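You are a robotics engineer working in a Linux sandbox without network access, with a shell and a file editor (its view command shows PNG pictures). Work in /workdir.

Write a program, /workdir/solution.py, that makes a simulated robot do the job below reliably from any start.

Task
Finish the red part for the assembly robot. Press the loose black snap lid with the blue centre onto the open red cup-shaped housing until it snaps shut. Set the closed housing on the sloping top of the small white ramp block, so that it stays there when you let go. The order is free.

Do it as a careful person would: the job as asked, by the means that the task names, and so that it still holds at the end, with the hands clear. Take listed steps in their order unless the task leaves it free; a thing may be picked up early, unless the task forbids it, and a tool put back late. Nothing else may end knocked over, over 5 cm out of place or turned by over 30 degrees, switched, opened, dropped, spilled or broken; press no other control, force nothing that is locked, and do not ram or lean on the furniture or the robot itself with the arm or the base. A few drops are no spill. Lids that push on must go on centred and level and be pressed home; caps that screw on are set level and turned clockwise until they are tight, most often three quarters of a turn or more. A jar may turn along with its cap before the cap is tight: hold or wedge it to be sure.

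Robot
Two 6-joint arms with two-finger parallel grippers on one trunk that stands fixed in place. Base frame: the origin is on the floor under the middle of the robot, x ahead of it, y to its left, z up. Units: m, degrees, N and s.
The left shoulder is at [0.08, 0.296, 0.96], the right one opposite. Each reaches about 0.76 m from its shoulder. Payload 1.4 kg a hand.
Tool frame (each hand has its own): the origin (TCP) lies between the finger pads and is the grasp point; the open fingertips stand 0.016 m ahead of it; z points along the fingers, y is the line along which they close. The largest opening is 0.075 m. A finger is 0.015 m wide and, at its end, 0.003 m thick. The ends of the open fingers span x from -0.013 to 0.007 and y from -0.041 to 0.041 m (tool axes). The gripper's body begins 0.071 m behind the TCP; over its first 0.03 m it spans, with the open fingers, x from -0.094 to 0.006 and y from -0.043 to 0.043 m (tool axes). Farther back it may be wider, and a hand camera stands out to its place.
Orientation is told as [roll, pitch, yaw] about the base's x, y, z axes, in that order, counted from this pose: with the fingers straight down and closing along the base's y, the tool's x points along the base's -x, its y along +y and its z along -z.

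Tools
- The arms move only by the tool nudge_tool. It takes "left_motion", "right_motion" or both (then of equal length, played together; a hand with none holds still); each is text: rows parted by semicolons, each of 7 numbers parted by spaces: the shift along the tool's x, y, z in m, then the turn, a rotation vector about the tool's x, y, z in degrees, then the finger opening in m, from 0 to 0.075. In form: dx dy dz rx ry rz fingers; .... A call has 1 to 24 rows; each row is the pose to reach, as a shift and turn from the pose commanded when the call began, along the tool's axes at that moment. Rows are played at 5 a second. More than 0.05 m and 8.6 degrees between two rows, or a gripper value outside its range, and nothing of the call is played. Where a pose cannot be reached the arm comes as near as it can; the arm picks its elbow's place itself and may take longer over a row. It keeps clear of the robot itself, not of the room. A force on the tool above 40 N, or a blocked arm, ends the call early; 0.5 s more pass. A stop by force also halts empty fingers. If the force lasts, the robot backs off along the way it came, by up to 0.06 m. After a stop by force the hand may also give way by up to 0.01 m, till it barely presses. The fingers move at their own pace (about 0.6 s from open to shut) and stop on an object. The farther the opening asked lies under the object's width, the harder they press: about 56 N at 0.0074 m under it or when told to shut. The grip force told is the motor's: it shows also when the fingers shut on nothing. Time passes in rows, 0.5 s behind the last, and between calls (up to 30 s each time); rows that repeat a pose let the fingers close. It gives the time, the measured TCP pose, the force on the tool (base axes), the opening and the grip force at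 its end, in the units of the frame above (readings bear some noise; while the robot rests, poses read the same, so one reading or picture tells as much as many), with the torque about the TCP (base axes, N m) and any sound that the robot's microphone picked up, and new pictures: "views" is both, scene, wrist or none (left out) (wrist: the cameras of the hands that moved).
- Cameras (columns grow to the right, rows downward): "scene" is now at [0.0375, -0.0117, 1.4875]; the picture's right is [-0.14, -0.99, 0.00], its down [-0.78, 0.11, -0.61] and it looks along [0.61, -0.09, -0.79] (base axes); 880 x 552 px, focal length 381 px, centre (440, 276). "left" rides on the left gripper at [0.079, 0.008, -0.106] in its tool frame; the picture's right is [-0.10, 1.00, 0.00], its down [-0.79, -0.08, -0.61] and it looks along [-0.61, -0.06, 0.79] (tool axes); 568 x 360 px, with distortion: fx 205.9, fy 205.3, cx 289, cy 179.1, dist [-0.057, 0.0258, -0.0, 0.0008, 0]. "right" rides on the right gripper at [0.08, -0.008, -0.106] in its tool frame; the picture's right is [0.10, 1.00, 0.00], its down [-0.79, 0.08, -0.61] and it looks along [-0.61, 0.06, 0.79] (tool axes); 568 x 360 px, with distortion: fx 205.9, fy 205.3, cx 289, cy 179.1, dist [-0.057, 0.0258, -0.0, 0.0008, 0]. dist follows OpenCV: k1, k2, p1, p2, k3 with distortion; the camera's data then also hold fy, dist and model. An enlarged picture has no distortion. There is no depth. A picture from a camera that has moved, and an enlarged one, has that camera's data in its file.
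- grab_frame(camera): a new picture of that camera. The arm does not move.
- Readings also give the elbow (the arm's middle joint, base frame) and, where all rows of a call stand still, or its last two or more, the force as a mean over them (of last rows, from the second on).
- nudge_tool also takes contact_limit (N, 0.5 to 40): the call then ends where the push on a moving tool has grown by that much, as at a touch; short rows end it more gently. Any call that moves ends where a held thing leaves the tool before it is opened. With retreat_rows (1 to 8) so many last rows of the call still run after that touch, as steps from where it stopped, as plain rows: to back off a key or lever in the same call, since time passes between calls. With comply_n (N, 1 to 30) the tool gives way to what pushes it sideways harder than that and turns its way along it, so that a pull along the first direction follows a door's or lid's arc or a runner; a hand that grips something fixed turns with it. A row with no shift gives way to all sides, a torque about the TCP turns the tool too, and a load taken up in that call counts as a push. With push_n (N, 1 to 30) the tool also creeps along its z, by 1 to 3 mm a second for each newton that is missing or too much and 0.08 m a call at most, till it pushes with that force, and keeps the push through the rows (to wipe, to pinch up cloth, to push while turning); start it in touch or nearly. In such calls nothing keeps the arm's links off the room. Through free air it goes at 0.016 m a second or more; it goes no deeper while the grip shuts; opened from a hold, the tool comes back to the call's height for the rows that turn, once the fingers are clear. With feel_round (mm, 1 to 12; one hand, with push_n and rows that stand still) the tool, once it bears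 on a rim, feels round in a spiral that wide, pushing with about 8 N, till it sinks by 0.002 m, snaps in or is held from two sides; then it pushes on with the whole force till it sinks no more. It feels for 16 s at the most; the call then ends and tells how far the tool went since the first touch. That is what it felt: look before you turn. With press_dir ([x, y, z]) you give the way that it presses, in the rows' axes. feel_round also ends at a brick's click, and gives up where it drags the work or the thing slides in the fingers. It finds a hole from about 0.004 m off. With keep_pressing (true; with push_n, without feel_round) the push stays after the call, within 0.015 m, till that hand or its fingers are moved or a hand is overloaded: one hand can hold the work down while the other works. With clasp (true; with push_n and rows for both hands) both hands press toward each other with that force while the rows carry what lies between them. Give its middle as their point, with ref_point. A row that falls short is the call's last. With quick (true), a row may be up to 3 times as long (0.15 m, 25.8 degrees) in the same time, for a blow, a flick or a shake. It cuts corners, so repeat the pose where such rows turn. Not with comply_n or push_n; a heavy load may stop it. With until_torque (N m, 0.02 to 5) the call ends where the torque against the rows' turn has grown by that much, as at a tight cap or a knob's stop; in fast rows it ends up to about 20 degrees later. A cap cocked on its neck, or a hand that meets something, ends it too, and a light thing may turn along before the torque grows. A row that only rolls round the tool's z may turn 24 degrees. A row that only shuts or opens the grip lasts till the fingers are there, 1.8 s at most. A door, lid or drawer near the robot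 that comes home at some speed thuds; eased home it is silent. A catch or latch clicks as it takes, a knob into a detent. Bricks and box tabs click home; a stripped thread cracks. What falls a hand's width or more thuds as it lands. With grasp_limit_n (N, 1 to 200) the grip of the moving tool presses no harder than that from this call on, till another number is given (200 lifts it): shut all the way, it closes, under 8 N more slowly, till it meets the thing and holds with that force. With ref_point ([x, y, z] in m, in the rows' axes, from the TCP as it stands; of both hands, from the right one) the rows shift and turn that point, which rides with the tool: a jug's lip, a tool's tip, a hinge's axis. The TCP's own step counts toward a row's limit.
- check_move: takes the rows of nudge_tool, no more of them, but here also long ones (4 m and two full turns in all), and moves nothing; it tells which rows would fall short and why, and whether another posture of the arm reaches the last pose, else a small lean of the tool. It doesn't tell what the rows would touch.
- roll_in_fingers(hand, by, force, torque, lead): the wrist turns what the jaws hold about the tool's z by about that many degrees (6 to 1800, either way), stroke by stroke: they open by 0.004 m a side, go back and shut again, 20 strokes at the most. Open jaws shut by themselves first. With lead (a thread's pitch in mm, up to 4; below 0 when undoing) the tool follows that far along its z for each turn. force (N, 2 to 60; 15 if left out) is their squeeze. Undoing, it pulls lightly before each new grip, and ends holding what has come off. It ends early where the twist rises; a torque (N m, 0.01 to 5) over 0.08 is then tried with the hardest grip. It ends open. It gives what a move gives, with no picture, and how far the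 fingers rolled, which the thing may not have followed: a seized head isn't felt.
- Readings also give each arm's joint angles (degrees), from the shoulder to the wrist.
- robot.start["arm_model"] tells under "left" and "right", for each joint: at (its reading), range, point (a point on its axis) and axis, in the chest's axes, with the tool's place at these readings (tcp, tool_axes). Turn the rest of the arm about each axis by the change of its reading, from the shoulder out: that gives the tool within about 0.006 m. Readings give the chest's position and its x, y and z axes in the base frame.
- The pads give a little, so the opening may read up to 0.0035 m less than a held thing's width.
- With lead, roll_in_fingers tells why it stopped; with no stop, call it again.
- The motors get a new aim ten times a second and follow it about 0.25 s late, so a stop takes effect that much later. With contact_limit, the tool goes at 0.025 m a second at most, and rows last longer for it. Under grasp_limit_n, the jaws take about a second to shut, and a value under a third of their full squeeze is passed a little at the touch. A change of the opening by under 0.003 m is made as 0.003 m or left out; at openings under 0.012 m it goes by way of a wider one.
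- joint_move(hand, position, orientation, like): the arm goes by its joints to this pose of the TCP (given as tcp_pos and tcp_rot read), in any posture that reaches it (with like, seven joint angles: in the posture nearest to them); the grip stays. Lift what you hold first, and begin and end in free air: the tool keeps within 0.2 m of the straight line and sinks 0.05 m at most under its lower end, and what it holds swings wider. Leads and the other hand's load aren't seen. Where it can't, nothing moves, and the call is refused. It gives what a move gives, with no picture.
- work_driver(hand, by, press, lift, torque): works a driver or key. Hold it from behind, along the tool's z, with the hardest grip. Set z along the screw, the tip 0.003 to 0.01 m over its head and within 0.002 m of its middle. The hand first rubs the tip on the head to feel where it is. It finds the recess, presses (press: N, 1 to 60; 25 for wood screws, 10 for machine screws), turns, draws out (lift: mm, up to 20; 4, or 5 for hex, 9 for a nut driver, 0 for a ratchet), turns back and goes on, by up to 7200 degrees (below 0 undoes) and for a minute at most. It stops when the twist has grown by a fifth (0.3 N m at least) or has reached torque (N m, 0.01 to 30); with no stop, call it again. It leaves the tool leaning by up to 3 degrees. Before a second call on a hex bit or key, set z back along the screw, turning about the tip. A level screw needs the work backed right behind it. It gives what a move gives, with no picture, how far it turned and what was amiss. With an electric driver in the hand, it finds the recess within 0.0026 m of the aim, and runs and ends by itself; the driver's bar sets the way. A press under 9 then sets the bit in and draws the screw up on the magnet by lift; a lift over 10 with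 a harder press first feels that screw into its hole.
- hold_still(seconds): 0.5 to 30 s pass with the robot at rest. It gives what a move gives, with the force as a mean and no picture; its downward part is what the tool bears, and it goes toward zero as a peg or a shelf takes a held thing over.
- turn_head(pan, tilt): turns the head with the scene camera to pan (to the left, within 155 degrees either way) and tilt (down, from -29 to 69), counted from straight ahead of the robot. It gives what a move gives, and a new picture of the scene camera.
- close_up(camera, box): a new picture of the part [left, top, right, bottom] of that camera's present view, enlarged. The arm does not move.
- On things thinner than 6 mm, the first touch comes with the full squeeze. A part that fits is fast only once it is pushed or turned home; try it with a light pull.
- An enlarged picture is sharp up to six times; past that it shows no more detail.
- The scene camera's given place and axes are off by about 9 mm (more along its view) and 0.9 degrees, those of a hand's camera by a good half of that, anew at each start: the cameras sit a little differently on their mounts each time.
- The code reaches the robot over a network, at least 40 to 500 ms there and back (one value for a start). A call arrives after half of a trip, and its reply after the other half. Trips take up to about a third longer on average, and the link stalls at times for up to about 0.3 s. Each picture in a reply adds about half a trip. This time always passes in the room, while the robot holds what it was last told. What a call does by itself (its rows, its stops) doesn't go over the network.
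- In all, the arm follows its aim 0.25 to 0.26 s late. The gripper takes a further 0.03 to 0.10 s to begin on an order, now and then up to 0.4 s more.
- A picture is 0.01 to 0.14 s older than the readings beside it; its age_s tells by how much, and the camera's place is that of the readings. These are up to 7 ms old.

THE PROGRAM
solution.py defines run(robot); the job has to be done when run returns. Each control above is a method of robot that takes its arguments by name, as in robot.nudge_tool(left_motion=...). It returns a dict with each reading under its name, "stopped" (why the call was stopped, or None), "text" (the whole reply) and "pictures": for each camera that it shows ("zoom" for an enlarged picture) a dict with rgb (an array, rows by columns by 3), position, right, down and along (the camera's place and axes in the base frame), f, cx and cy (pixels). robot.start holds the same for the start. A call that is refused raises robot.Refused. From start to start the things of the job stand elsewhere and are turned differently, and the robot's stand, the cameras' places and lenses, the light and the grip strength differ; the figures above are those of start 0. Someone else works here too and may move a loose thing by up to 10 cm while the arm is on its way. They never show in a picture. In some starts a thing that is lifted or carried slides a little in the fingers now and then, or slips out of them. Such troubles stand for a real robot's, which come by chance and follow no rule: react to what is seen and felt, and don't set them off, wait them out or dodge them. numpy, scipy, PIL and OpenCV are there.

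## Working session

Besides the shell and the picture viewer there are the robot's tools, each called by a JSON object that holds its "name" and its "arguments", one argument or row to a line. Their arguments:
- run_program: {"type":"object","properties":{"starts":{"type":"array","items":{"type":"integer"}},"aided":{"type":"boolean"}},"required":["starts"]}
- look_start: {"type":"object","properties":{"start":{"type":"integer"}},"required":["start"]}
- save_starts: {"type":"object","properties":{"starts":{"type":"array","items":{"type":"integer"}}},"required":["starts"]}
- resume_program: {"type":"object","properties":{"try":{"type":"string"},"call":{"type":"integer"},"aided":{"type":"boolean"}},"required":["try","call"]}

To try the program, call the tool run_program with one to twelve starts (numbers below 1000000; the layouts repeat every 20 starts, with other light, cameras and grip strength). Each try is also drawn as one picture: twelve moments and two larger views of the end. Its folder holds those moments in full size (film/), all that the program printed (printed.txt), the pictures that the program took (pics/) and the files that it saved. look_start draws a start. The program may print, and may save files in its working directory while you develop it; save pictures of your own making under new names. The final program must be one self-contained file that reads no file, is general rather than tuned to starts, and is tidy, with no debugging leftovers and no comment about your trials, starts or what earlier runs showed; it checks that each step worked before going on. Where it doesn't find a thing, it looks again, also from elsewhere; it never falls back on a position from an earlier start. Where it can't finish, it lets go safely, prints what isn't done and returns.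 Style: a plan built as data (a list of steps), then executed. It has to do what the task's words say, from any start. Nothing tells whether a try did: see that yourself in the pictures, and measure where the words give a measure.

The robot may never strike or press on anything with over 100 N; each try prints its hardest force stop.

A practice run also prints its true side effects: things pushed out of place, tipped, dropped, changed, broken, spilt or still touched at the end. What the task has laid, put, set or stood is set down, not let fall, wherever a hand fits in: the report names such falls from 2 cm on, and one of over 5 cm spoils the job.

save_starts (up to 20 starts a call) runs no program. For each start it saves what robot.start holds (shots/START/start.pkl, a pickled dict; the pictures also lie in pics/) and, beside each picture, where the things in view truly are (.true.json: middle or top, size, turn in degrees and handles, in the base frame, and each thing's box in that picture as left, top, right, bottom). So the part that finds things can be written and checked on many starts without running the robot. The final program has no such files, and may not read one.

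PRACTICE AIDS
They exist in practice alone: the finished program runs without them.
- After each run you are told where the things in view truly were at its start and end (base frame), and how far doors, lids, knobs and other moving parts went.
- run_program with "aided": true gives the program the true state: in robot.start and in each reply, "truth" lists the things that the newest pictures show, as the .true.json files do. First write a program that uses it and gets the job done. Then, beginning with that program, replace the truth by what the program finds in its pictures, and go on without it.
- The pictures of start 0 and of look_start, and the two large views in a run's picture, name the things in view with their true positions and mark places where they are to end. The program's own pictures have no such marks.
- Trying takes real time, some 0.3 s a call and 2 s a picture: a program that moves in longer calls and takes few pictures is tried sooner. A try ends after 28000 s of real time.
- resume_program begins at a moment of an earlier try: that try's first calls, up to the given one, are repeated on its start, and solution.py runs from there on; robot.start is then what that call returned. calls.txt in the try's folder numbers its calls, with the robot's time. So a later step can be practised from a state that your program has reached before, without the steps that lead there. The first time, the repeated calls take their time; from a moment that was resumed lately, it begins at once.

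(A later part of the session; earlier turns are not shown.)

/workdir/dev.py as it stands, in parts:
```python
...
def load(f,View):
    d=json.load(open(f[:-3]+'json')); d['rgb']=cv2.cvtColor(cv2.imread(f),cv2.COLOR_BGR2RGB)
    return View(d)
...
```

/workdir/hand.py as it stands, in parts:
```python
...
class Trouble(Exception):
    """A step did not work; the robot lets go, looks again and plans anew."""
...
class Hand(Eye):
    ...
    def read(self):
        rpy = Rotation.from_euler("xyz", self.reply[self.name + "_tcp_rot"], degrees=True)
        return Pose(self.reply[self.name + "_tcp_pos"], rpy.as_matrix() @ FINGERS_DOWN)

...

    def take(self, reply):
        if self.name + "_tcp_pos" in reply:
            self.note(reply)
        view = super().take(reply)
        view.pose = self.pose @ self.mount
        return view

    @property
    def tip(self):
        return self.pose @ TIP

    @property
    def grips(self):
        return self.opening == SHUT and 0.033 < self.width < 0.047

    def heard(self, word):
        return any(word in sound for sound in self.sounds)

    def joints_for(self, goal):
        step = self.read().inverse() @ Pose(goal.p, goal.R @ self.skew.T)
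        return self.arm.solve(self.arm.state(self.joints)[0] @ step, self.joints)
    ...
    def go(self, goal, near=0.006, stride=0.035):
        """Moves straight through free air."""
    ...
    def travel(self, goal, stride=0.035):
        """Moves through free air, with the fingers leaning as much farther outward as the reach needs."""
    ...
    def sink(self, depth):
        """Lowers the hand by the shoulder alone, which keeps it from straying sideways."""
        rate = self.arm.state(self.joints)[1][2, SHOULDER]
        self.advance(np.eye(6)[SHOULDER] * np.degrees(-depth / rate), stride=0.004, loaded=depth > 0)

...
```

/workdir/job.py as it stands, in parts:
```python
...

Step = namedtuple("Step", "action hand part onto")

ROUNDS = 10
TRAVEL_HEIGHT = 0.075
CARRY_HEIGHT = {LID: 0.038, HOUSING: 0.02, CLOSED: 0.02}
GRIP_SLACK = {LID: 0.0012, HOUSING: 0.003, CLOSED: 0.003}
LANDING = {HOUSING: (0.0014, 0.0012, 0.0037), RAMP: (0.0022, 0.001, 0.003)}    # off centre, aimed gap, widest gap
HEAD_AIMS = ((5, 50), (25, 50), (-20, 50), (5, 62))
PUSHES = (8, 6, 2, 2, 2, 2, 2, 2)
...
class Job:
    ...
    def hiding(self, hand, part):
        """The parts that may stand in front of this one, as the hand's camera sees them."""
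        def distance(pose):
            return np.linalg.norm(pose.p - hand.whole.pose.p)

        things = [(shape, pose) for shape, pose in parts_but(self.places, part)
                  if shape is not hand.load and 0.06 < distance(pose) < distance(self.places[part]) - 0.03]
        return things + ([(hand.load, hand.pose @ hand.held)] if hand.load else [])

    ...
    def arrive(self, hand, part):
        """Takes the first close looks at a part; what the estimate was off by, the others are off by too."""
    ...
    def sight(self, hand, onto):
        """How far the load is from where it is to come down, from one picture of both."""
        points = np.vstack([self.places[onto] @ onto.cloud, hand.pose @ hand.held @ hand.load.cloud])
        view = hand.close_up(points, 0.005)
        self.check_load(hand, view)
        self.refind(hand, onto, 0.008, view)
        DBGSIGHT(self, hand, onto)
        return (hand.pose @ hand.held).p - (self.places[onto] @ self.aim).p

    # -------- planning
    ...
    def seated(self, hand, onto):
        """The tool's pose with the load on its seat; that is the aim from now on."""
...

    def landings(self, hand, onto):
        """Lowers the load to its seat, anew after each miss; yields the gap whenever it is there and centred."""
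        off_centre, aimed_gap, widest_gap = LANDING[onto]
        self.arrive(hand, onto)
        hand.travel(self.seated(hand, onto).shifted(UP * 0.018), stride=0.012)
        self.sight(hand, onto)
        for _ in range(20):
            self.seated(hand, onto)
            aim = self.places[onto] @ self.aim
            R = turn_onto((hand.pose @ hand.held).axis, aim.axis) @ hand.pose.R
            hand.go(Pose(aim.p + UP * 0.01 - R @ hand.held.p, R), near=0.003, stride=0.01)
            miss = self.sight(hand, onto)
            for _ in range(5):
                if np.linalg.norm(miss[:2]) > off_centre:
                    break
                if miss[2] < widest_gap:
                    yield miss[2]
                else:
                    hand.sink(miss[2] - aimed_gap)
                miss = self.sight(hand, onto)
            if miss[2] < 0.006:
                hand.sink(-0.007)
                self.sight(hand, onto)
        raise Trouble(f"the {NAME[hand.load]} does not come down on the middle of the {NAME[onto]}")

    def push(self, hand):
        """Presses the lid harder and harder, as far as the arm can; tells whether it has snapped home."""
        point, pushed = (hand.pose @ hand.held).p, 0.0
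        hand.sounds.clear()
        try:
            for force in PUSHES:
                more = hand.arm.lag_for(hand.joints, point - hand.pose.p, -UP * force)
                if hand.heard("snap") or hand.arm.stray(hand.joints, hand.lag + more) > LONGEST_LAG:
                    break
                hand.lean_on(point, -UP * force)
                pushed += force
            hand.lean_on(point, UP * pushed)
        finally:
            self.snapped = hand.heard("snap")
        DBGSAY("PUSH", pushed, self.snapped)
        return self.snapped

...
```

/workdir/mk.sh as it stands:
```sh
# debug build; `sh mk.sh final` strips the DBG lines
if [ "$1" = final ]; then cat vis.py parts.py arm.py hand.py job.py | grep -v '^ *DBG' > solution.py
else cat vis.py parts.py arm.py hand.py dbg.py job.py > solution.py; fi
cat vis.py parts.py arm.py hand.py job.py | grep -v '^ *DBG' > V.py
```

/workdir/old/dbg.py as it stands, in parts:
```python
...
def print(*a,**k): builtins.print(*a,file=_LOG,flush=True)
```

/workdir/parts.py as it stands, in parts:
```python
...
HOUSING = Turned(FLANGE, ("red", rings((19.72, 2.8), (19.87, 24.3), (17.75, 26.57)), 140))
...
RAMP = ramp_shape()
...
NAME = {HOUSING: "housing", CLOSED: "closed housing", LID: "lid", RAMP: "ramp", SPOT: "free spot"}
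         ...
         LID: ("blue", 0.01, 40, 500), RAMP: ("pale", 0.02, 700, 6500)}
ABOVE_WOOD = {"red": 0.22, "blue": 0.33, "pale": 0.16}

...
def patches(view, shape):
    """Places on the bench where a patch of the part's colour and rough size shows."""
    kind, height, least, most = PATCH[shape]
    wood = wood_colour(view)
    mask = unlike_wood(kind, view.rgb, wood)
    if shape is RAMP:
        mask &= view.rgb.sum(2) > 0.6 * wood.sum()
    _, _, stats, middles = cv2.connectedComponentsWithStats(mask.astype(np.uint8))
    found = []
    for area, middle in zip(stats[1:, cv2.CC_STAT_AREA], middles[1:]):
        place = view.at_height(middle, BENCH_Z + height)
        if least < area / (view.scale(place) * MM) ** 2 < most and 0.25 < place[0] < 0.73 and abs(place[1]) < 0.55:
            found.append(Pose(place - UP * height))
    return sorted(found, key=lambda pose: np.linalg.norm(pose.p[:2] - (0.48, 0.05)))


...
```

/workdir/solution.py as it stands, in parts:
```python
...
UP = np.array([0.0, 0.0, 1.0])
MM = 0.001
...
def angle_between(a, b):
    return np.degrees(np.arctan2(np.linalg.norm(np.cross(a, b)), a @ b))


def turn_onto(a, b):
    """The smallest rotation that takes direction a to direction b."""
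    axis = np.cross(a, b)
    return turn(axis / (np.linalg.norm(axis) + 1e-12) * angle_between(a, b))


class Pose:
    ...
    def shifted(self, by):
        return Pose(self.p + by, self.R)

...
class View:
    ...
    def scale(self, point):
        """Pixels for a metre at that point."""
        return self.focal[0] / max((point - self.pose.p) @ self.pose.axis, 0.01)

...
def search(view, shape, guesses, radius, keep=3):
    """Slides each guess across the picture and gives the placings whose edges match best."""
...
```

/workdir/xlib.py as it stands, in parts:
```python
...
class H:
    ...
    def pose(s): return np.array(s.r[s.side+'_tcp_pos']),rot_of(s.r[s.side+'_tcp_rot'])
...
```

```bash
cd /workdir && cat > t10.py <<'E'
import glob,re,numpy as np,sys
chains=[];land=[]
for f in sorted(glob.glob('runs/0*/log.txt')):
    run=int(f.split('/')[1][:3])
    if run<int(sys.argv[1]) or run in (26,27): continue
    cur=None; last=None; high=True
    for l in open(f):
        if l.startswith('SIGHT housing'):
            last=[float(x) for x in re.findall(r'-?\d+\.?\d*(?:e-?\d+)?',l)]
            if last[2]>5: high=True; cur=None
            elif high and last[2]<3.7: high=False; land.append(last[:2])
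        m=re.match(r'PUSH (\S+) (\w+)',l)
        if m and last:
            if cur is None: cur=[]; chains.append(cur)
            cur.append((last[0],last[1],last[2],m[2]=='True'))
land=np.array(land); print('landings',len(land),'mean',land.mean(0).round(2),'sd',land.std(0).round(2),'P(|t|<.15)',(abs(land[:,1])<.15).mean().round(2))
print(len(chains),'chains, success',sum(c[-1][3] for c in chains))
for c in sorted(chains,key=lambda c:abs(c[0][1])): print(' > '.join(f'{r:+.1f},{t:+.2f},{z:.1f}'+('*' if ok else '') for r,t,z,ok in c))
E
python3 t10.py 19
```

```text
landings 76 mean [0.09 0.07] sd [0.78 0.69] P(|t|<.15) 0.25
55 chains, success 31
-0.1,-0.01,1.5*
+0.1,+0.02,1.7*
+0.2,-0.03,1.4*
-0.3,-0.03,3.0*
+0.1,+0.04,3.4 > -0.2,-0.07,1.3*
-0.1,+0.05,1.6*
-0.2,-0.05,2.7 > +0.1,+0.01,2.0*
-0.1,+0.06,2.9*
+0.4,-0.07,1.4*
+0.2,+0.07,2.5*
-0.6,-0.07,3.4 > -0.4,+0.03,2.5 > -0.5,-0.12,2.6 > -0.5,-0.09,2.8
+1.2,+0.09,3.6*
+1.1,-0.09,3.4 > +0.5,+0.01,3.2 > +0.3,+0.02,3.1 > +0.1,+0.03,2.9
-0.3,+0.10,3.0 > -0.0,+0.12,2.9 > +0.2,+0.08,2.7*
+0.1,+0.12,2.7 > +0.1,+0.16,2.1 > -0.3,+0.07,2.6 > -0.2,+0.05,2.6
+0.3,+0.13,2.8 > +0.1,-0.06,1.6*
-0.3,-0.14,3.3*
-0.1,-0.16,3.0 > +0.0,-0.20,2.7 > +0.7,+0.20,3.6 > +0.8,+0.16,3.1
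-0.6,-0.16,3.2*
+0.8,-0.16,3.3 > +0.4,-0.05,2.9 > +0.1,+0.11,2.3 > +0.3,+0.11,2.3
-0.0,-0.18,3.0 > +0.2,-0.24,2.9 > -0.2,-0.19,2.8 > -0.2,-0.13,2.6
+0.5,+0.22,3.5 > -0.1,-0.08,2.9*
+1.3,+0.23,3.4 > +0.1,+0.05,3.0*
-0.5,+0.24,3.2 > -0.1,-0.08,2.6*
-0.2,+0.25,3.6
+1.0,+0.32,3.6 > -0.0,+0.28,3.0 > -0.1,+0.26,2.9 > -0.1,+0.22,2.8
+0.1,-0.32,3.0 > +0.5,-0.27,2.6 > +0.4,+0.07,1.4*
+1.2,+0.34,3.2 > +0.3,-0.21,2.3 > +0.3,-0.13,2.2*
-0.2,+0.34,3.7 > -0.1,+0.18,3.3 > -0.3,-0.01,2.7*
+0.4,+0.37,3.3 > +0.3,+0.42,3.0 > +0.1,+0.24,2.8 > +0.1,+0.24,2.5
+0.2,-0.37,2.9 > +0.3,+0.02,2.3*
-0.3,+0.53,3.3
-0.7,+0.60,3.2*
+0.5,+0.65,3.2 > +0.6,+0.43,2.8 > +0.2,+0.31,2.7 > +0.2,+0.27,2.6
-0.3,-0.65,3.1 > -0.2,-0.26,2.7 > -0.3,-0.24,2.6 > -0.1,-0.29,2.4
+0.0,+0.67,3.2 > +0.0,+0.46,3.2 > -0.1,-0.15,3.0 > +0.1,-0.13,2.6
+0.5,+0.67,3.5 > -0.2,-0.04,2.1*
-0.1,-0.72,2.9*
+0.0,-0.79,2.9 > -0.5,-0.30,2.8*
-0.4,-0.83,2.9 > +0.2,-0.37,2.9 > +0.2,-0.36,2.9 > +0.5,-0.31,2.7
-0.1,+0.87,3.1 > +0.4,+0.28,2.8 > +0.3,+0.36,2.8 > +0.4,+0.38,2.8
-0.3,+0.87,3.3
-0.1,+0.88,3.4 > -0.2,+0.19,3.0
-0.2,-0.90,3.2
+0.5,+0.92,3.3 > +0.1,+0.42,3.2 > -0.2,+0.09,3.0 > -0.0,+0.12,3.0
+0.6,+0.94,3.4 > +0.1,+0.31,3.2 > +0.1,+0.33,3.1 > +0.1,+0.28,3.1
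+0.4,-0.95,3.6
-0.6,+0.97,3.5 > -0.2,+0.49,3.2 > -0.4,+0.24,3.2 > -0.3,+0.22,3.0
+0.3,+1.09,3.6 > +0.2,+0.35,3.3 > -0.0,+0.26,3.3 > +0.1,+0.26,3.0
-0.1,-1.10,3.0 > +0.5,-0.27,2.6 > +0.5,-0.23,2.6 > +0.5,+0.01,1.1*
-0.1,-1.21,3.5 > -0.2,-0.21,2.8 > +0.0,-0.16,2.6*
-0.0,+1.24,3.2 > +0.1,+0.33,2.7 > +0.3,+0.31,2.6
+0.0,-1.24,3.6 > -0.1,-0.13,3.3 > -0.3,+0.01,1.6*
-0.2,+1.28,3.3 > -0.2,-0.02,3.2*
+0.1,-1.33,3.2 > +0.1,-0.36,2.8 > +0.2,-0.26,2.6 > +0.1,-0.16,2.4*
```

```bash
cd /workdir && python3 - <<'E'
import re
s=open('job.py').read()
s=s.replace('''Step = namedtuple("Step", "action hand part onto")
''','''Step = namedtuple("Step", "action hand part onto")
Landing = namedtuple("Landing", "off_centre off_level aimed_gap widest_gap")
''')
s=s.replace('''LANDING = {HOUSING: (0.0014, 0.0012, 0.0037), RAMP: (0.0022, 0.001, 0.003)}    # off centre, aimed gap, widest gap
''','''LANDING = {HOUSING: Landing(0.0014, 3.2, 0.0012, 0.0037), RAMP: Landing(0.0022, 6.0, 0.001, 0.003)}
''')
old=s[s.index('    def landings('):s.index('    def push(')]
new='''    def landings(self, hand, onto):
        """Lowers the load to its seat, anew after each miss; yields the gap whenever it is there, centred and level."""
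        limit = LANDING[onto]
        self.arrive(hand, onto)
        hand.travel(self.seated(hand, onto).shifted(UP * 0.018), stride=0.012)
        self.sight(hand, onto)
        for _ in range(LANDING_TRIES):
            self.seated(hand, onto)
            aim = self.places[onto] @ self.aim
            R = turn_onto(hand.load_pose.axis, aim.axis) @ hand.pose.R
            hand.go(Pose(aim.p + UP * 0.01 - R @ hand.held.p, R), near=0.003, stride=0.01)
            off_centre, off_level, gap = self.sight(hand, onto)
            for _ in range(5):
                if off_centre > limit.off_centre or off_level > limit.off_level:
                    break
                if gap < limit.widest_gap:
                    yield gap
                else:
                    hand.sink(gap - limit.aimed_gap)
                off_centre, off_level, gap = self.sight(hand, onto)
            if gap < 0.006:
                hand.sink(-0.007)
                self.sight(hand, onto)
        raise Trouble(f"the {NAME[hand.load]} does not come down on the middle of the {NAME[onto]}")

'''
s=s.replace(old,new)
s=s.replace('''        """How far the load is from where it is to come down, from one picture of both."""''','''        """How far the load is off centre, off level and above its seat, from one picture of both."""''')
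s=s.replace('''        return (hand.pose @ hand.held).p - (self.places[onto] @ self.aim).p
''','''        load, aim = hand.load_pose, self.places[onto] @ self.aim
        return np.linalg.norm((load.p - aim.p)[:2]), angle_between(load.axis, aim.axis), load.p[2] - aim.p[2]
''')
s=s.replace('(hand.pose @ hand.held)','hand.load_pose').replace('hand.pose @ hand.held @ hand.load.cloud','hand.load_pose @ hand.load.cloud').replace('hand.pose @ hand.held','hand.load_pose')
s=s.replace('ROUNDS = 10\n','ROUNDS = 10\nLANDING_TRIES = 20\n')
open('job.py','w').write(s)
h=open('hand.py').read()
h=h.replace('''    @property
    def grips(self):''','''    @property
    def load_pose(self):
        return self.pose @ self.held

    @property
    def grips(self):''')
open('hand.py','w').write(h)
p=open('parts.py').read()
p=p.replace('''ABOVE_WOOD = {''','''WORK_AREA = np.array([(0.25, -0.55), (0.73, 0.55)])     # corners of the part of the bench that the arms reach
ABOVE_WOOD = {''')
p=p.replace('''        if least < area / (view.scale(place) * MM) ** 2 < most and 0.25 < place[0] < 0.73 and abs(place[1]) < 0.55:
            found.append(Pose(place - UP * height))
    return sorted(found, key=lambda pose: np.linalg.norm(pose.p[:2] - (0.48, 0.05)))
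''','''        at_hand = (WORK_AREA[0] < place[:2]).all() and (place[:2] < WORK_AREA[1]).all()
        if at_hand and least < area / (view.scale(place) * MM) ** 2 < most:
            found.append(Pose(place - UP * height))
    return sorted(found, key=lambda pose: np.linalg.norm(pose.p[:2] - WORK_AREA.mean(0)))
''')
open('parts.py','w').write(p)
E
grep -n "load_pose\|hand.held" job.py; sh mk.sh && python3 -m py_compile solution.py
cat > st.py <<'E'
import sys,glob,re
for d in sorted(glob.glob(f'runs/{sys.argv[1]}_*')):
    L=open(d+'/log.txt').read().splitlines()
    push=[l for l in L if l.startswith('PUSH')]
    sh={}
    for l in L:
        m=re.match(r'   pic \d+ ([a-z ]+?) \[.*share (\S+)',l)
        if m: sh.setdefault(m[1],[]).append(float(m[2]))
    aft=[l for l in L if l.startswith('AFTER')]
    print(d[-3:],'plan',[l.count('(') for l in L if l.startswith('PLAN')],'push',len(push),push[-1][5:] if push else '','land',sum(l.startswith('AIM housing') for l in L)-2,
      'ramp',sum(l.startswith('AIM ramp') for l in L)-2,[l[14:] for l in L if l.startswith('AIM ramp')][-1:],'gm',sum(l.startswith('GRIPMISS') for l in L),'tips',sum(' tips ' in l for l in L),
      'after',re.search(r'\[.*?\]',aft[-1])[0] if aft and '[' in aft[-1] else aft,[l[7:] for l in L if l.startswith('ONRAMP')],[l[8:70] for l in L if l.startswith('TROUBLE')] or '')
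E
```

```text
169:        return things + ([(hand.load, hand.load_pose)] if hand.load else [])
193:        shape, guess = LID_TOP if hand.load is LID else hand.load, hand.load_pose
197:        hand.held = hand.pose.inverse() @ seen
201:        points = np.vstack([self.places[onto] @ onto.cloud, hand.load_pose @ hand.load.cloud])
206:        load, aim = hand.load_pose, self.places[onto] @ self.aim
291:        tools = (seating(hand, hand.load, onto, self.places, hand.held.inverse(), spare)[1]
294:        self.aim = self.places[onto].inverse() @ tool @ hand.held
302:        foot = hand.held @ hand.load.cloud[::6]
305:            start, end = (pose.shifted(UP * max(height - (pose @ hand.held).p[2], least))
324:            R = turn_onto(hand.load_pose.axis, aim.axis) @ hand.pose.R
325:            hand.go(Pose(aim.p + UP * 0.01 - R @ hand.held.p, R), near=0.003, stride=0.01)
342:        point, pushed = hand.load_pose.p, 0.0
404:        hand.load, hand.held = part, hand.pose.inverse() @ self.places[part]
411:        self.release(hand, part, Pose(hand.load_pose.p))
420:        self.release(hand, CLOSED, Pose(hand.load_pose.p - SEAT[HOUSING].p))
448:            if seating(hand, hand.load, SPOT, self.places, hand.held.inverse(), AMPLE_REACH)[1]:
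```

{"name": "run_program", "arguments": {
  "starts": [192,193,194,195,196,197,198,199,233,253,220,221]
}}

```text
start 192: the program ran to its end; ended at 252 s after 237 calls; force stops 0; side effects: none; picture: runs/030_start192/film.png
truly, at the start (base frame, m): flanged housing middle [0.539, 0.066, 0.932], turned -66.0 degrees; steep ramp block middle [0.429, 0.203, 0.938], turned -93.0 degrees; card box middle [0.645, 0.288, 0.95], turned 21.0 degrees; bench scale tare button middle [0.594, -0.553, 0.939], slid to -0.0 (shut 0.0, open 0.002); fixture board middle [0.669, 0.524, 0.923], turned 0.0 degrees
truly, at the end (base frame, m): flanged housing middle [0.423, 0.194, 0.951], turned -57.0 degrees; steep ramp block middle [0.429, 0.203, 0.938], turned -93.0 degrees; snap lid middle [0.423, 0.188, 0.964], turned 42.0 degrees; bench scale tare button middle [0.594, -0.553, 0.939], slid to -0.0 (shut 0.0, open 0.002); workpiece middle [0.499, 0.76, 0.933], turned 50.0 degrees; workpiece middle [0.473, 0.796, 0.933], turned 0.0 degrees; small plastic case middle [0.407, 0.618, 0.662], turned 0.0 degrees; fixture board middle [0.669, 0.524, 0.923], turned 0.0 degrees; card box middle [0.645, 0.288, 0.95], turned 21.0 degrees; bench scale middle [0.68, -0.498, 0.929], turned -90.0 degrees
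truly, parts that move: bench scale tare button slides from 0 (shut) to 2 (open) mm: -0 at the start, -0 to -0 on the way, -0 at the end
Done: the lid is snapped shut and the closed housing stands on the ramp.

start 193: the program ran to its end; ended at 187 s after 143 calls; force stops 0; side effects: none; picture: runs/030_start193/film.png
truly, at the start (base frame, m): flanged housing middle [0.48, 0.004, 0.932], turned -56.0 degrees; steep ramp block middle [0.513, 0.176, 0.938], turned 158.0 degrees; card box middle [0.645, 0.338, 0.95], turned 21.0 degrees; snap lid middle [0.5, -0.173, 0.925], turned 0.0 degrees; bench scale tare button middle [0.594, -0.623, 0.939], slid to -0.0 (shut 0.0, open 0.002)
truly, at the end (base frame, m): flanged housing middle [0.506, 0.184, 0.951], turned -49.0 degrees; steep ramp block middle [0.513, 0.176, 0.938], turned 157.0 degrees; snap lid middle [0.501, 0.186, 0.964], turned 58.0 degrees; bench scale tare button middle [0.594, -0.623, 0.939], slid to -0.0 (shut 0.0, open 0.002); card box middle [0.645, 0.338, 0.95], turned 21.0 degrees; blue kit tray middle [0.665, -0.368, 0.926], turned 0.0 degrees; workpiece middle [0.499, 0.81, 0.933], turned 50.0 degrees; workpiece middle [0.665, -0.343, 0.936], turned 120.0 degrees; fixture board middle [0.669, 0.574, 0.923], turned 0.0 degrees
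truly, parts that move: bench scale tare button slides from 0 (shut) to 2 (open) mm: -0 at the start, -0 to -0 on the way, -0 at the end; feed belt key slides from 0 (shut) to 3 (open) mm: -0 at the start, -0 to -0 on the way, -0 at the end; place key slides from 0 (shut) to 3 (open) mm: -0 at the start, -0 to -0 on the way, -0 at the end
A step failed: the housing is not where it was.
Done: the lid is snapped shut and the closed housing stands on the ramp.

start 194: the program ran to its end; ended at 158 s after 164 calls; force stops 0; side effects: none; picture: runs/030_start194/film.png
truly, at the start (base frame, m): flanged housing middle [0.534, 0.161, 0.932], turned -86.0 degrees; steep ramp block middle [0.438, 0.165, 0.938], turned 2.0 degrees; card box middle [0.645, 0.388, 0.95], turned 21.0 degrees; snap lid middle [0.5, 0.013, 0.925], turned 0.0 degrees; bench scale tare button middle [0.594, -0.437, 0.939], slid to -0.0 (shut 0.0, open 0.002)
truly, at the end (base frame, m): flanged housing middle [0.448, 0.158, 0.951], turned -92.0 degrees; steep ramp block middle [0.438, 0.165, 0.938], turned 2.0 degrees; snap lid middle [0.454, 0.158, 0.964], turned 11.0 degrees; bench scale tare button middle [0.594, -0.437, 0.939], slid to -0.0 (shut 0.0, open 0.002); card box middle [0.645, 0.388, 0.95], turned 21.0 degrees
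truly, parts that move: bench scale tare button slides from 0 (shut) to 2 (open) mm: -0 at the start, -0 to -0 on the way, -0 at the end
Done: the lid is snapped shut and the closed housing stands on the ramp.

start 195: the program ran to its end; ended at 250 s after 194 calls; force stops 0; side effects: none; picture: runs/030_start195/film.png
truly, at the start (base frame, m): flanged housing middle [0.508, 0.031, 0.932], turned -104.0 degrees; steep ramp block middle [0.559, 0.201, 0.938], turned -14.0 degrees; bench scale tare button middle [0.594, -0.531, 0.939], slid to -0.0 (shut 0.0, open 0.002); card box middle [0.645, 0.438, 0.95], turned 21.0 degrees; snap lid middle [0.5, -0.081, 0.925], turned 0.0 degrees
truly, at the end (base frame, m): flanged housing middle [0.567, 0.195, 0.951], turned -75.0 degrees; steep ramp block middle [0.559, 0.201, 0.938], turned -14.0 degrees; bench scale tare button middle [0.594, -0.531, 0.939], slid to -0.0 (shut 0.0, open 0.002); card box middle [0.645, 0.438, 0.95], turned 21.0 degrees; snap lid middle [0.573, 0.193, 0.964], turned 43.0 degrees; gauge probe middle [0.655, -0.625, 1.092], slid to -0.0 (shut 0.0, open 0.05); bench scale middle [0.68, -0.476, 0.929], turned -90.0 degrees
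truly, parts that move: bench scale tare button slides from 0 (shut) to 2 (open) mm: -0 at the start, -0 to -0 on the way, -0 at the end; gauge probe slides from 0 (shut) to 50 (open) mm: -0 at the start, -0 to -0 on the way, -0 at the end; feed belt key slides from 0 (shut) to 3 (open) mm: -0 at the start, -0 to -0 on the way, -0 at the end; place key slides from 0 (shut) to 3 (open) mm: -0 at the start, -0 to -0 on the way, -0 at the end
Done: the lid is snapped shut and the closed housing stands on the ramp.

start 196: the program ran to its end; ended at 311 s after 242 calls; force stops 0; side effects: none; picture: runs/030_start196/film.png
truly, at the start (base frame, m): flanged housing middle [0.498, 0.092, 0.932], turned -173.0 degrees; steep ramp block middle [0.492, 0.36, 0.938], turned -34.0 degrees; snap lid middle [0.5, 0.025, 0.925], turned 0.0 degrees; card box middle [0.645, 0.388, 0.95], turned 21.0 degrees; bench scale tare button middle [0.594, -0.425, 0.939], slid to -0.0 (shut 0.0, open 0.002)
truly, at the end (base frame, m): flanged housing middle [0.499, 0.352, 0.951], turned -137.0 degrees; steep ramp block middle [0.492, 0.36, 0.938], turned -34.0 degrees; snap lid middle [0.503, 0.349, 0.964], turned 52.0 degrees; bench scale tare button middle [0.594, -0.425, 0.939], slid to -0.0 (shut 0.0, open 0.002); card box middle [0.645, 0.388, 0.95], turned 21.0 degrees
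truly, parts that move: bench scale tare button slides from 0 (shut) to 2 (open) mm: -0 at the start, -0 to -0 on the way, -0 at the end
A step failed: the housing has been moved.
Done: the lid is snapped shut and the closed housing stands on the ramp.

start 197: the program ran to its end; ended at 184 s after 171 calls; force stops 0; side effects: none; picture: runs/030_start197/film.png
truly, at the start (base frame, m): flanged housing middle [0.502, -0.059, 0.932], turned 82.0 degrees; steep ramp block middle [0.52, 0.049, 0.938], turned 23.0 degrees; card box middle [0.645, 0.238, 0.95], turned 21.0 degrees; bench scale tare button middle [0.594, -0.585, 0.939], slid to -0.0 (shut 0.0, open 0.002); fixture board middle [0.669, 0.474, 0.923], turned 0.0 degrees; snap lid middle [0.5, -0.135, 0.925], turned 0.0 degrees
truly, at the end (base frame, m): flanged housing middle [0.53, 0.05, 0.951], turned 107.0 degrees; steep ramp block middle [0.52, 0.049, 0.938], turned 23.0 degrees; workpiece middle [0.499, 0.71, 0.933], turned 50.0 degrees; workpiece middle [0.473, 0.746, 0.933], turned 0.0 degrees; bench scale tare button middle [0.594, -0.585, 0.939], slid to -0.0 (shut 0.0, open 0.002); small plastic case middle [0.407, 0.568, 0.662], turned 0.0 degrees; fixture board middle [0.669, 0.474, 0.923], turned 0.0 degrees; blue kit tray middle [0.665, -0.33, 0.926], turned 0.0 degrees; bench scale middle [0.68, -0.53, 0.929], turned -90.0 degrees; workpiece middle [0.665, -0.305, 0.936], turned 120.0 degrees
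truly, parts that move: bench scale tare button slides from 0 (shut) to 2 (open) mm: -0 at the start, -0 to -0 on the way, -0 at the end
Done: the lid is snapped shut and the closed housing stands on the ramp.

start 198: the program ran to its end; ended at 143 s after 142 calls; force stops 0; side effects: none; picture: runs/030_start198/film.png
truly, at the start (base frame, m): flanged housing middle [0.56, 0.097, 0.932], turned -35.0 degrees; steep ramp block middle [0.432, 0.126, 0.938], turned -175.0 degrees; card box middle [0.645, 0.338, 0.95], turned 21.0 degrees; bench scale tare button middle [0.594, -0.515, 0.939], slid to -0.0 (shut 0.0, open 0.002); snap lid middle [0.5, -0.065, 0.925], turned 0.0 degrees
truly, at the end (base frame, m): flanged housing middle [0.422, 0.129, 0.951], turned -40.0 degrees; steep ramp block middle [0.432, 0.126, 0.938], turned -175.0 degrees; bench scale tare button middle [0.594, -0.515, 0.939], slid to -0.0 (shut 0.0, open 0.002); snap lid middle [0.417, 0.128, 0.964], turned 34.0 degrees; card box middle [0.645, 0.338, 0.95], turned 21.0 degrees; fixture board middle [0.669, 0.574, 0.923], turned 0.0 degrees; bench scale middle [0.68, -0.46, 0.929], turned -90.0 degrees; small plastic case middle [0.407, 0.668, 0.662], turned 0.0 degrees
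truly, parts that move: bench scale tare button slides from 0 (shut) to 2 (open) mm: -0 at the start, -0 to -0 on the way, -0 at the end
Done: the lid is snapped shut and the closed housing stands on the ramp.

start 199: the program ran to its end; ended at 238 s after 166 calls; force stops 0; side effects: none; picture: runs/030_start199/film.png
truly, at the start (base frame, m): flanged housing middle [0.456, -0.086, 0.932], turned -138.0 degrees; steep ramp block middle [0.495, 0.101, 0.938], turned -64.0 degrees; card box middle [0.645, 0.338, 0.95], turned 21.0 degrees; snap lid middle [0.5, -0.187, 0.925], turned 0.0 degrees; bench scale tare button middle [0.594, -0.637, 0.939], slid to -0.0 (shut 0.0, open 0.002)
truly, at the end (base frame, m): flanged housing middle [0.498, 0.092, 0.951], turned -122.0 degrees; steep ramp block middle [0.495, 0.101, 0.938], turned -64.0 degrees; bench scale tare button middle [0.594, -0.637, 0.939], slid to -0.0 (shut 0.0, open 0.002); card box middle [0.645, 0.338, 0.95], turned 21.0 degrees; blue kit tray middle [0.665, -0.382, 0.926], turned 0.0 degrees; workpiece middle [0.499, 0.81, 0.933], turned 50.0 degrees; workpiece middle [0.665, -0.357, 0.936], turned 120.0 degrees
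truly, parts that move: bench scale tare button slides from 0 (shut) to 2 (open) mm: -0 at the start, -0 to -0 on the way, -0 at the end; feed belt key slides from 0 (shut) to 3 (open) mm: -0 at the start, -0 to -0 on the way, -0 at the end; place key slides from 0 (shut) to 3 (open) mm: -0 at the start, -0 to -0 on the way, -0 at the end
Done: the lid is snapped shut and the closed housing stands on the ramp.

start 233: the program ran to its end; ended at 378 s after 233 calls; force stops 0; side effects: none; picture: runs/030_start233/film.png
truly, at the start (base frame, m): flanged housing middle [0.48, 0.004, 0.932], turned -56.0 degrees; steep ramp block middle [0.513, 0.176, 0.938], turned 158.0 degrees; card box middle [0.645, 0.338, 0.95], turned 21.0 degrees; snap lid middle [0.5, -0.173, 0.925], turned 0.0 degrees; bench scale tare button middle [0.594, -0.623, 0.939], slid to -0.0 (shut 0.0, open 0.002)
truly, at the end (base frame, m): flanged housing middle [0.506, 0.185, 0.951], turned -33.0 degrees; steep ramp block middle [0.513, 0.176, 0.938], turned 158.0 degrees; snap lid middle [0.501, 0.187, 0.964], turned 53.0 degrees; bench scale tare button middle [0.594, -0.623, 0.939], slid to -0.0 (shut 0.0, open 0.002); card box middle [0.645, 0.338, 0.95], turned 21.0 degrees; blue kit tray middle [0.665, -0.368, 0.926], turned 0.0 degrees; workpiece middle [0.665, -0.343, 0.936], turned 120.0 degrees; workpiece middle [0.499, 0.81, 0.933], turned 50.0 degrees; fixture board middle [0.669, 0.574, 0.923], turned 0.0 degrees; bench scale middle [0.68, -0.568, 0.929], turned -90.0 degrees
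truly, parts that move: bench scale tare button slides from 0 (shut) to 2 (open) mm: -0 at the start, -0 to -0 on the way, -0 at the end; feed belt key slides from 0 (shut) to 3 (open) mm: -0 at the start, -0 to -0 on the way, -0 at the end; place key slides from 0 (shut) to 3 (open) mm: -0 at the start, -0 to -0 on the way, -0 at the end
A step failed: the housing is hard to reach.
Done: the lid is snapped shut and the closed housing stands on the ramp.

start 253: the program ran to its end; ended at 294 s after 220 calls; force stops 0; side effects: none; picture: runs/030_start253/film.png
truly, at the start (base frame, m): flanged housing middle [0.48, 0.004, 0.932], turned -56.0 degrees; steep ramp block middle [0.513, 0.176, 0.938], turned 158.0 degrees; card box middle [0.645, 0.338, 0.95], turned 21.0 degrees; snap lid middle [0.5, -0.173, 0.925], turned 0.0 degrees; bench scale tare button middle [0.594, -0.623, 0.939], slid to -0.0 (shut 0.0, open 0.002)
truly, at the end (base frame, m): flanged housing middle [0.506, 0.185, 0.951], turned -33.0 degrees; steep ramp block middle [0.513, 0.176, 0.938], turned 158.0 degrees; snap lid middle [0.5, 0.187, 0.964], turned 55.0 degrees; bench scale tare button middle [0.594, -0.623, 0.939], slid to -0.0 (shut 0.0, open 0.002); card box middle [0.645, 0.338, 0.95], turned 21.0 degrees; workpiece middle [0.499, 0.81, 0.933], turned 50.0 degrees; blue kit tray middle [0.665, -0.368, 0.926], turned 0.0 degrees; workpiece middle [0.665, -0.343, 0.936], turned 120.0 degrees; fixture board middle [0.669, 0.574, 0.923], turned 0.0 degrees
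truly, parts that move: bench scale tare button slides from 0 (shut) to 2 (open) mm: -0 at the start, -0 to -0 on the way, -0 at the end; feed belt key slides from 0 (shut) to 3 (open) mm: -0 at the start, -0 to -0 on the way, -0 at the end; place key slides from 0 (shut) to 3 (open) mm: -0 at the start, -0 to -0 on the way, -0 at the end
A step failed: the housing is hard to reach.
Done: the lid is snapped shut and the closed housing stands on the ramp.

start 220: the program ran to its end; ended at 174 s after 118 calls; force stops 0; side effects: none; picture: runs/030_start220/film.png
truly, at the start (base frame, m): flanged housing middle [0.514, -0.045, 0.932], turned 53.0 degrees; steep ramp block middle [0.576, 0.085, 0.938], turned 52.0 degrees; snap lid middle [0.55, -0.111, 0.925], turned 0.0 degrees; card box middle [0.695, 0.288, 0.95], turned 21.0 degrees; workpiece middle [0.715, -0.281, 0.936], turned 120.0 degrees; blue kit tray middle [0.715, -0.306, 0.926], turned 0.0 degrees
truly, at the end (base frame, m): flanged housing middle [0.586, 0.088, 0.951], turned 68.0 degrees; steep ramp block middle [0.576, 0.084, 0.938], turned 52.0 degrees; workpiece middle [0.549, 0.76, 0.933], turned 50.0 degrees; bench scale tare button middle [0.644, -0.561, 0.939], slid to -0.0 (shut 0.0, open 0.002); workpiece middle [0.523, 0.796, 0.933], turned 0.0 degrees; small plastic case middle [0.457, 0.618, 0.662], turned 0.0 degrees
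truly, parts that move: bench scale tare button slides from 0 (shut) to 2 (open) mm: -0 at the start, -0 to -0 on the way, -0 at the end
Done: the lid is snapped shut and the closed housing stands on the ramp.

start 221: the program ran to its end; ended at 124 s after 139 calls; force stops 0; side effects: none; picture: runs/030_start221/film.png
truly, at the start (base frame, m): flanged housing middle [0.479, 0.077, 0.932], turned 113.0 degrees; steep ramp block middle [0.48, 0.168, 0.938], turned -149.0 degrees; card box middle [0.645, 0.288, 0.95], turned 21.0 degrees; fixture board middle [0.669, 0.524, 0.923], turned 0.0 degrees; snap lid middle [0.5, -0.087, 0.925], turned 0.0 degrees
truly, at the end (base frame, m): flanged housing middle [0.467, 0.171, 0.951], turned 125.0 degrees; steep ramp block middle [0.48, 0.168, 0.938], turned -149.0 degrees; snap lid middle [0.462, 0.168, 0.964], turned 45.0 degrees; bench scale tare button middle [0.594, -0.537, 0.939], slid to -0.0 (shut 0.0, open 0.002); workpiece middle [0.499, 0.76, 0.933], turned 50.0 degrees; small plastic case middle [0.407, 0.618, 0.662], turned 0.0 degrees; card box middle [0.645, 0.288, 0.95], turned 21.0 degrees; fixture board middle [0.669, 0.524, 0.923], turned 0.0 degrees; bench scale middle [0.68, -0.482, 0.929], turned -90.0 degrees
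truly, parts that move: bench scale tare button slides from 0 (shut) to 2 (open) mm: -0 at the start, -0 to -0 on the way, -0 at the end
Done: the lid is snapped shut and the closed housing stands on the ramp.
```

```bash
cd /workdir && python3 st.py 030; for s in 233 253; do echo == $s; grep -E "^(PLAN|STEP|TROUBLE|PUSH|REVIEW|AIM)|   pic.* housing" runs/030_start$s/log.txt | grep -B14 -A8 TROUBLE | cut -c1-120; done
```

```text
192 plan [3] push 10 16.0 True land 5 ramp 1 ['0.0'] gm 8 tips 4 after [ 0.5  -0.   -0.27] ['[-0.3 -2.   0.4]'] 
193 plan [3, 3] push 1 22.0 True land 2 ramp 1 ['0.0'] gm 7 tips 4 after [ 0.38 -0.03 -0.2 ] ['[ 0.7 -3.3 -0. ]'] ['the housing is not where it was']
194 plan [2] push 6 16.0 True land 5 ramp 1 ['0.0'] gm 5 tips 3 after [ 0.14  0.04 -0.22] ['[-0.3 -0.7  2.6]'] 
195 plan [3] push 5 16.0 True land 4 ramp 1 ['8.0'] gm 8 tips 4 after [-0.04 -0.01  0.  ] ['[ 0.8 -0.5 -3. ]'] 
196 plan [2, 3] push 6 20.0 True land 3 ramp 6 ['0.0'] gm 9 tips 2 after [-0.2   0.06 -0.02] ['[0.3 0.2 2.1]'] ['the housing has been moved']
197 plan [2] push 3 14.0 True land 15 ramp 1 ['7.6'] gm 4 tips 5 after [ 0.38 -0.03 -0.23] ['[0.1 2.8 0.1]'] 
198 plan [3] push 2 22.0 True land 1 ramp 1 ['0.0'] gm 8 tips 4 after [ 0.37  0.02 -0.22] ['[ 0.6  2.2 -0.8]'] 
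199 plan [2] push 8 16.0 True land 2 ramp 1 ['3.9'] gm 3 tips 4 after [ 0.02 -0.03  0.11] ['[0.8 1.8 0.4]'] 
220 plan [2] push 2 22.0 True land 2 ramp 1 ['7.5'] gm 6 tips 5 after [-0.08 -0.02  0.11] ['[-0.1  0.8  0.2]'] 
221 plan [3] push 2 16.0 True land 2 ramp 1 ['0.0'] gm 6 tips 4 after [ 0.3  -0.02 -0.15] ['[ 1.8 -5.  -1. ]'] 
233 plan [2, 2] push 5 20.0 True land 10 ramp 2 ['0.0'] gm 6 tips 4 after [ 0.02  0.05 -0.13] ['[ 0.7 -4.3  0.5]'] ['the housing is hard to reach']
253 plan [2, 2] push 5 18.0 True land 7 ramp 1 ['0.0'] gm 14 tips 4 after [ 0.01  0.02 -0.17] ['[ 1.6 -4.2  0.9]'] ['the housing is hard to reach']
== 233
STEP press_home right lid housing
AIM housing lean 0.0
   pic 16 housing [0.4794 0.0129 0.925 ] lean [-0.3  0.6] share 0.97
   pic 17 housing [0.48   0.013  0.9254] lean [0.  0.1] share 0.98
AIM housing lean 0.0
   pic 19 housing [0.48   0.0128 0.9271] lean [ 0.2 -0.3] share 0.98
AIM housing lean 0.0
   pic 21 housing [0.4805 0.0109 0.9253] lean [-0.1  0.2] share 0.99
   pic 23 housing [0.4812 0.0112 0.9248] lean [-0.1  0.1] share 1.0
PUSH 22.0 False
   pic 25 housing [0.4826 0.0131 0.9249] lean [-0.2 -0. ] share 0.99
PUSH 22.0 False
   pic 27 housing [0.4833 0.0121 0.9246] lean [-0.1  0.2] share 1.0
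   pic 29 housing [0.4825 0.0116 0.926 ] lean [ 0.3 -0.2] share 1.0
TROUBLE the housing is hard to reach
AIM free spot lean 0.0
   pic 36 housing [0.4753 0.0088 0.9135] lean [0.1 0.4] share 0.96
PLAN [('l', 'lid', 'housing'), ('l', 'closed housing', 'ramp')]
STEP pick left lid housing
STEP press_home left lid housing
AIM housing lean 0.0
   pic 48 housing [0.4815 0.0017 0.921 ] lean [0.9 1. ] share 0.99
   pic 49 housing [0.4826 0.0008 0.9213] lean [ 0.1 -0.1] share 0.98
== 253
AIM housing lean 0.0
   pic 20 housing [0.4796 0.0125 0.9257] lean [ 0.4 -0.2] share 0.94
AIM housing lean 0.0
   pic 22 housing [0.4796 0.012  0.9256] lean [-0.2  0. ] share 0.95
AIM housing lean 0.0
   pic 24 housing [0.4804 0.0114 0.9256] lean [-0.1  0.1] share 0.96
AIM housing lean 0.0
   pic 26 housing [0.4815 0.0114 0.9263] lean [ 0.1 -0.2] share 0.95
   pic 28 housing [0.4806 0.0118 0.925 ] lean [-0.2  0.3] share 0.97
PUSH 22.0 False
   pic 30 housing [0.4824 0.0134 0.9253] lean [-0.2 -0.1] share 0.98
PUSH 22.0 False
   pic 32 housing [0.4825 0.0146 0.9247] lean [-0.4  0.2] share 0.99
   pic 34 housing [0.4815 0.0136 0.9262] lean [ 0.4 -0.3] share 0.99
TROUBLE the housing is hard to reach
AIM free spot lean 0.0
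   pic 41 housing [0.4857 0.0102 0.913 ] lean [-0.1  0.3] share 0.92
PLAN [('l', 'lid', 'housing'), ('l', 'closed housing', 'ramp')]
STEP pick left lid housing
STEP press_home left lid housing
AIM housing lean 0.0
   pic 59 housing [0.4808 0.0027 0.9214] lean [0.9 0.9] share 0.99
   pic 60 housing [0.4817 0.0018 0.9217] lean [ 0.1 -0.1] share 0.98
```

```bash
cd /workdir && sed -n '/STEP press/,/STEP review/p' runs/030_start197/log.txt | grep -E "^(SIGHT|PUSH)|miss| r t" | sed -e 's/tip in part.*//' -e 's/ F \[.*//' | cut -c1-130 | head -70; echo; grep -E "^SIGHT ramp" runs/030_start196/log.txt | cut -c1-120
```

```text
   r t22.9 at [ 502.5 -129.4  992.8] q [20.4 27.4 69.9 52.7 88.2 -0.1] lag [ 0.1   0.4   0.29 -0.18  0.    0.1 ]
      miss r,t,z [ 0.3 -0.1  8.4]
   r t23.9 at [ 503.3 -129.7  979.3] q [20.4 28.2 71.5 51.2 88.2 -0.1] lag [ 0.    0.46 -0.05  0.34  0.    0.  ]
      miss r,t,z [ 0.9 -0.7 -5.1]
   r t27.8 at [504.7 -51.9 986.9] q [28.5 38.8 52.9 59.5 88.2  0.6] lag [ 0.33  0.58 -0.54  0.55  0.    0.09]
      miss r,t,z [ 0.6 -1.4 -1.6]
   r t30.5 at [503.6 -48.3 986.9] q [29.  40.8 49.2 62.3 88.2 -0.1] lag [ 0.26  0.84 -0.77  0.92  0.    0.17]
      miss r,t,z [ 1.  -1.1 -0.3]
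SIGHT housing rtz [ 1.8  -1.85 16.98] ang 1.2 
   r t33.6 at [499.8 -47.  978.5] q [29.2 38.4 55.4 58.  88.   0.3] lag [ 0.1  -1.42  1.41 -1.34 -0.27  0.17]
      miss r,t,z [-0.4  1.3 -1.4]
SIGHT housing rtz [-0.79  1.65  7.9 ] ang 0.5 
   r t34.7 at [501.9 -48.9 980.4] q [29.  38.1 55.6 57.5 88.  -0.3] lag [-0.21 -1.2   1.1  -0.81 -0.51  0.11]
      miss r,t,z [ 0.3 -1.  -0.2]
SIGHT housing rtz [0.64 1.21 9.43] ang 0.4 
   r t36.5 at [502.3 -48.  973.4] q [29.1 38.7 56.  57.1 88.  -0.3] lag [-0.1   1.16 -0.4   0.4   0.    0.  ]
SIGHT housing rtz [1.03 1.01 3.91] ang 0.5 
   r t38.6 at [501.  -47.3 980.9] q [29.2 38.  55.7 57.4 88.  -0.3] lag [-0.1  -0.92  0.3  -0.3   0.    0.  ]
SIGHT housing rtz [0.75 1.13 9.67] ang 0.4 
   r t39.7 at [500.9 -48.8 979.7] q [29.  38.  55.8 57.6 87.7 -0.3] lag [-0.22  0.   -0.1   0.43 -0.34  0.  ]
      miss r,t,z [-0.1  0.  -1.5]
SIGHT housing rtz [-0.5   1.76  9.49] ang 0.2 
   r t40.8 at [501.7 -49.2 979.5] q [28.8 38.  55.8 57.4 87.4 -0.8] lag [-0.31  0.    0.    0.2  -0.32  0.  ]
      miss r,t,z [ 0.   1.1 -0.7]
SIGHT housing rtz [0.14 1.56 9.22] ang 0.2 
   r t42.0 at [502.4 -50.4 980. ] q [28.7 38.  55.8 57.4 87.5 -0.6] lag [-0.46  0.    0.    0.   -0.68 -0.2 ]
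      miss r,t,z [ 0.2  0.2 -0.3]
SIGHT housing rtz [0.26 0.13 9.42] ang 0.0 
   r t43.6 at [503.3 -48.6 972.7] q [28.7 38.9 55.7 57.2 87.3 -0.5] lag [ 0.    0.86  0.1   0.2   0.2  -0.1 ]
SIGHT housing rtz [1.67 0.16 3.21] ang 0.5 
   r t45.8 at [503.6 -49.  978.8] q [28.7 38.4 55.4 57.4 87.3 -0.5] lag [ 0.   -1.12  0.3  -0.2   0.    0.  ]
SIGHT housing rtz [1.93 0.04 8.13] ang 0.2 
   r t46.9 at [500.1 -49.8 984.3] q [28.9 37.  56.6 57.1 87.6 -0.5] lag [ 0.03 -0.08 -0.22  0.3   0.14  0.  ]
      miss r,t,z [-1.5  1.   3.6]
   r t47.9 at [502.5 -50.  983.6] q [28.7 37.5 56.  57.2 87.5 -0.5] lag [-0.05  1.24 -0.81  0.72  0.1   0.  ]
      miss r,t,z [ 0.5 -0.4  2.9]
SIGHT housing rtz [ 0.61 -0.42 13.89] ang 0.5 
   r t49.6 at [504.9 -47.7 972.6] q [28.8 39.3 55.2 57.2 87.5 -0.3] lag [-0.1   0.71  0.8   0.    0.   -0.2 ]
SIGHT housing rtz [ 3.41 -0.49  3.26] ang 0.4 
   r t52.1 at [506.5 -46.4 983.1] q [28.8 38.9 53.8 57.8 87.5 -0.3] lag [ 0.   -1.22  1.4  -0.6   0.    0.  ]
SIGHT housing rtz [ 5.31 -0.73 11.76] ang 0.7 
   r t53.5 at [500.2 -48.9 981.5] q [28.9 37.5 56.2 57.3 87.6 -0.2] lag [ 0.13 -0.46 -0.23  0.5  -0.1  -0.1 ]
      miss r,t,z [-1.6  0.2  0.2]
SIGHT housing rtz [-1.99  0.06  9.79] ang 0.2 
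   r t55.0 at [503.1 -48.7 980.7] q [28.8 38.6 54.6 58.  87.5 -0.3] lag [ 0.1   0.57 -0.48  0.51  0.1   0.1 ]
      miss r,t,z [ 0.6 -1.2 -1. ]
SIGHT housing rtz [ 1.27 -0.03 11.24] ang 0.1 
   r t56.7 at [504.9 -47.8 972.9] q [28.8 39.8 54.2 58.  87.5 -0.3] lag [0.   0.77 0.4  0.   0.   0.  ]
SIGHT housing rtz [ 2.13 -0.07  3.16] ang 0.1 
   r t58.8 at [505.1 -47.2 980.6] q [28.8 39.1 53.9 58.1 87.5 -0.3] lag [ 0.   -0.92  0.3  -0.1   0.    0.  ]
SIGHT housing rtz [ 2.8  -0.05  9.52] ang 0.2 
   r t60.0 at [501.6 -47.6 980.5] q [29.  38.2 55.4 57.6 87.6 -0.2] lag [ 0.   -0.68  0.11 -0.13 -0.1  -0.1 ]
      miss r,t,z [-0.5  1.3 -0.6]
SIGHT housing rtz [-0.39  0.17  9.85] ang 0.1 
   r t62.1 at [503.3 -46.8 974.7] q [29.  39.3 54.7 57.8 87.6 -0.2] lag [ 0.    0.71  0.7  -0.2   0.    0.  ]
SIGHT housing rtz [ 1.19 -0.09  5.4 ] ang 0.5 
   r t63.2 at [503.5 -46.9 972.6] q [29.  39.4 54.9 57.7 87.6 -0.2] lag [ 0.    1.19 -0.2   0.1   0.    0.  ]
SIGHT housing rtz [ 1.02 -0.02  3.32] ang 0.5 
   r t65.1 at [504. -47. 970.] q [28.9 40.  54.5 57.9 87.6 -0.3] lag [0.1  3.4  2.05 0.74 0.29 0.02]
   r t66.6 at [504.5 -45.6 968.3] q [29.1 40.8 53.4 58.6 87.8 -0.1] lag [-0.1   4.7   4.53  0.66  0.31 -0.24]
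   r t67.6 at [504.4 -45.6 967.8] q [29.1 40.6 54.  58.1 87.9 -0.1] lag [-0.1   5.61  4.38  1.36  0.27 -0.26]
   r t68.8 at [505.2 -46.8 967. ] q [29.  40.6 54.  58.  87.9 -0.2] lag [ 0.    6.31  4.84  1.65  0.33 -0.17]
   r t69.8 at [505.1 -46.  966.5] q [29.  40.5 54.4 57.6 87.9 -0.2] lag [ 0.    7.11  4.89  2.25  0.4  -0.19]
   r t70.9 at [504.7 -45.7 965.4] q [29.1 40.3 54.9 57.3 87.9 -0.1] lag [-0.1   8.01  4.85  2.75  0.46 -0.31]
   r t73.7 at [504.  -46.  972.2] q [29.1 39.7 54.5 57.7 87.9  0. ] lag [-0.1   0.89  0.22  0.15 -0.19 -0.24]
PUSH 22.0 False
SIGHT housing rtz [1.06 0.01 3.1 ] ang 0.2 
   r t75.7 at [504.2 -45.7 969.7] q [29.1 39.9 54.7 57.5 88.   0. ] lag [-0.1   3.51  1.87  1.2  -0.04 -0.31]
   r t77.1 at [504.4 -45.8 968. ] q [29.  39.8 55.4 56.9 87.9  0. ] lag [ 0.    5.72  2.55  2.43  0.24 -0.35]
   r t78.2 at [504.7 -46.1 967.3] q [29.  39.7 55.7 56.6 87.8  0. ] lag [ 0.    6.52  2.71  2.94  0.41 -0.37]

SIGHT ramp rtz [-0.88  2.2  18.15] ang 2.9 tip in part [ 0.1 -0.1 11.5] g 25.3 skew [-0.9  2.8  0.5]
SIGHT ramp rtz [ 1.02  2.82 12.72] ang 0.4 tip in part [ 0.1 -0.1 11.5] g 25.3 skew [-1.2  2.6  0.5]
SIGHT ramp rtz [-2.93 -0.91 10.8 ] ang 0.5 tip in part [ 0.2 -0.2 11.4] g 25.3 skew [-1.3  2.4  0.5]
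SIGHT ramp rtz [ 2.3  -0.99 10.1 ] ang 0.5 tip in part [ 0.1 -0.1 11.4] g 25.3 skew [-1.3  2.5  0.5]
SIGHT ramp rtz [ 2.23 -1.4   9.31] ang 0.4 tip in part [ 0.1 -0.1 11.4] g 25.3 skew [-1.2  2.5  0.5]
SIGHT ramp rtz [ 2.52  0.13 14.3 ] ang 0.6 tip in part [ 0.1 -0.1 11.4] g 25.4 skew [-1.1  2.6  0.5]
SIGHT ramp rtz [-0.71  0.93  7.72] ang 0.4 tip in part [ 0.1 -0.2 11.4] g 25.3 skew [-1.1  2.6  0.5]
SIGHT ramp rtz [-0.18  0.7   1.39] ang 1.2 tip in part [ 0.1 -0.1 11.4] g 25.1 skew [-1.1  2.5  0.5]
```

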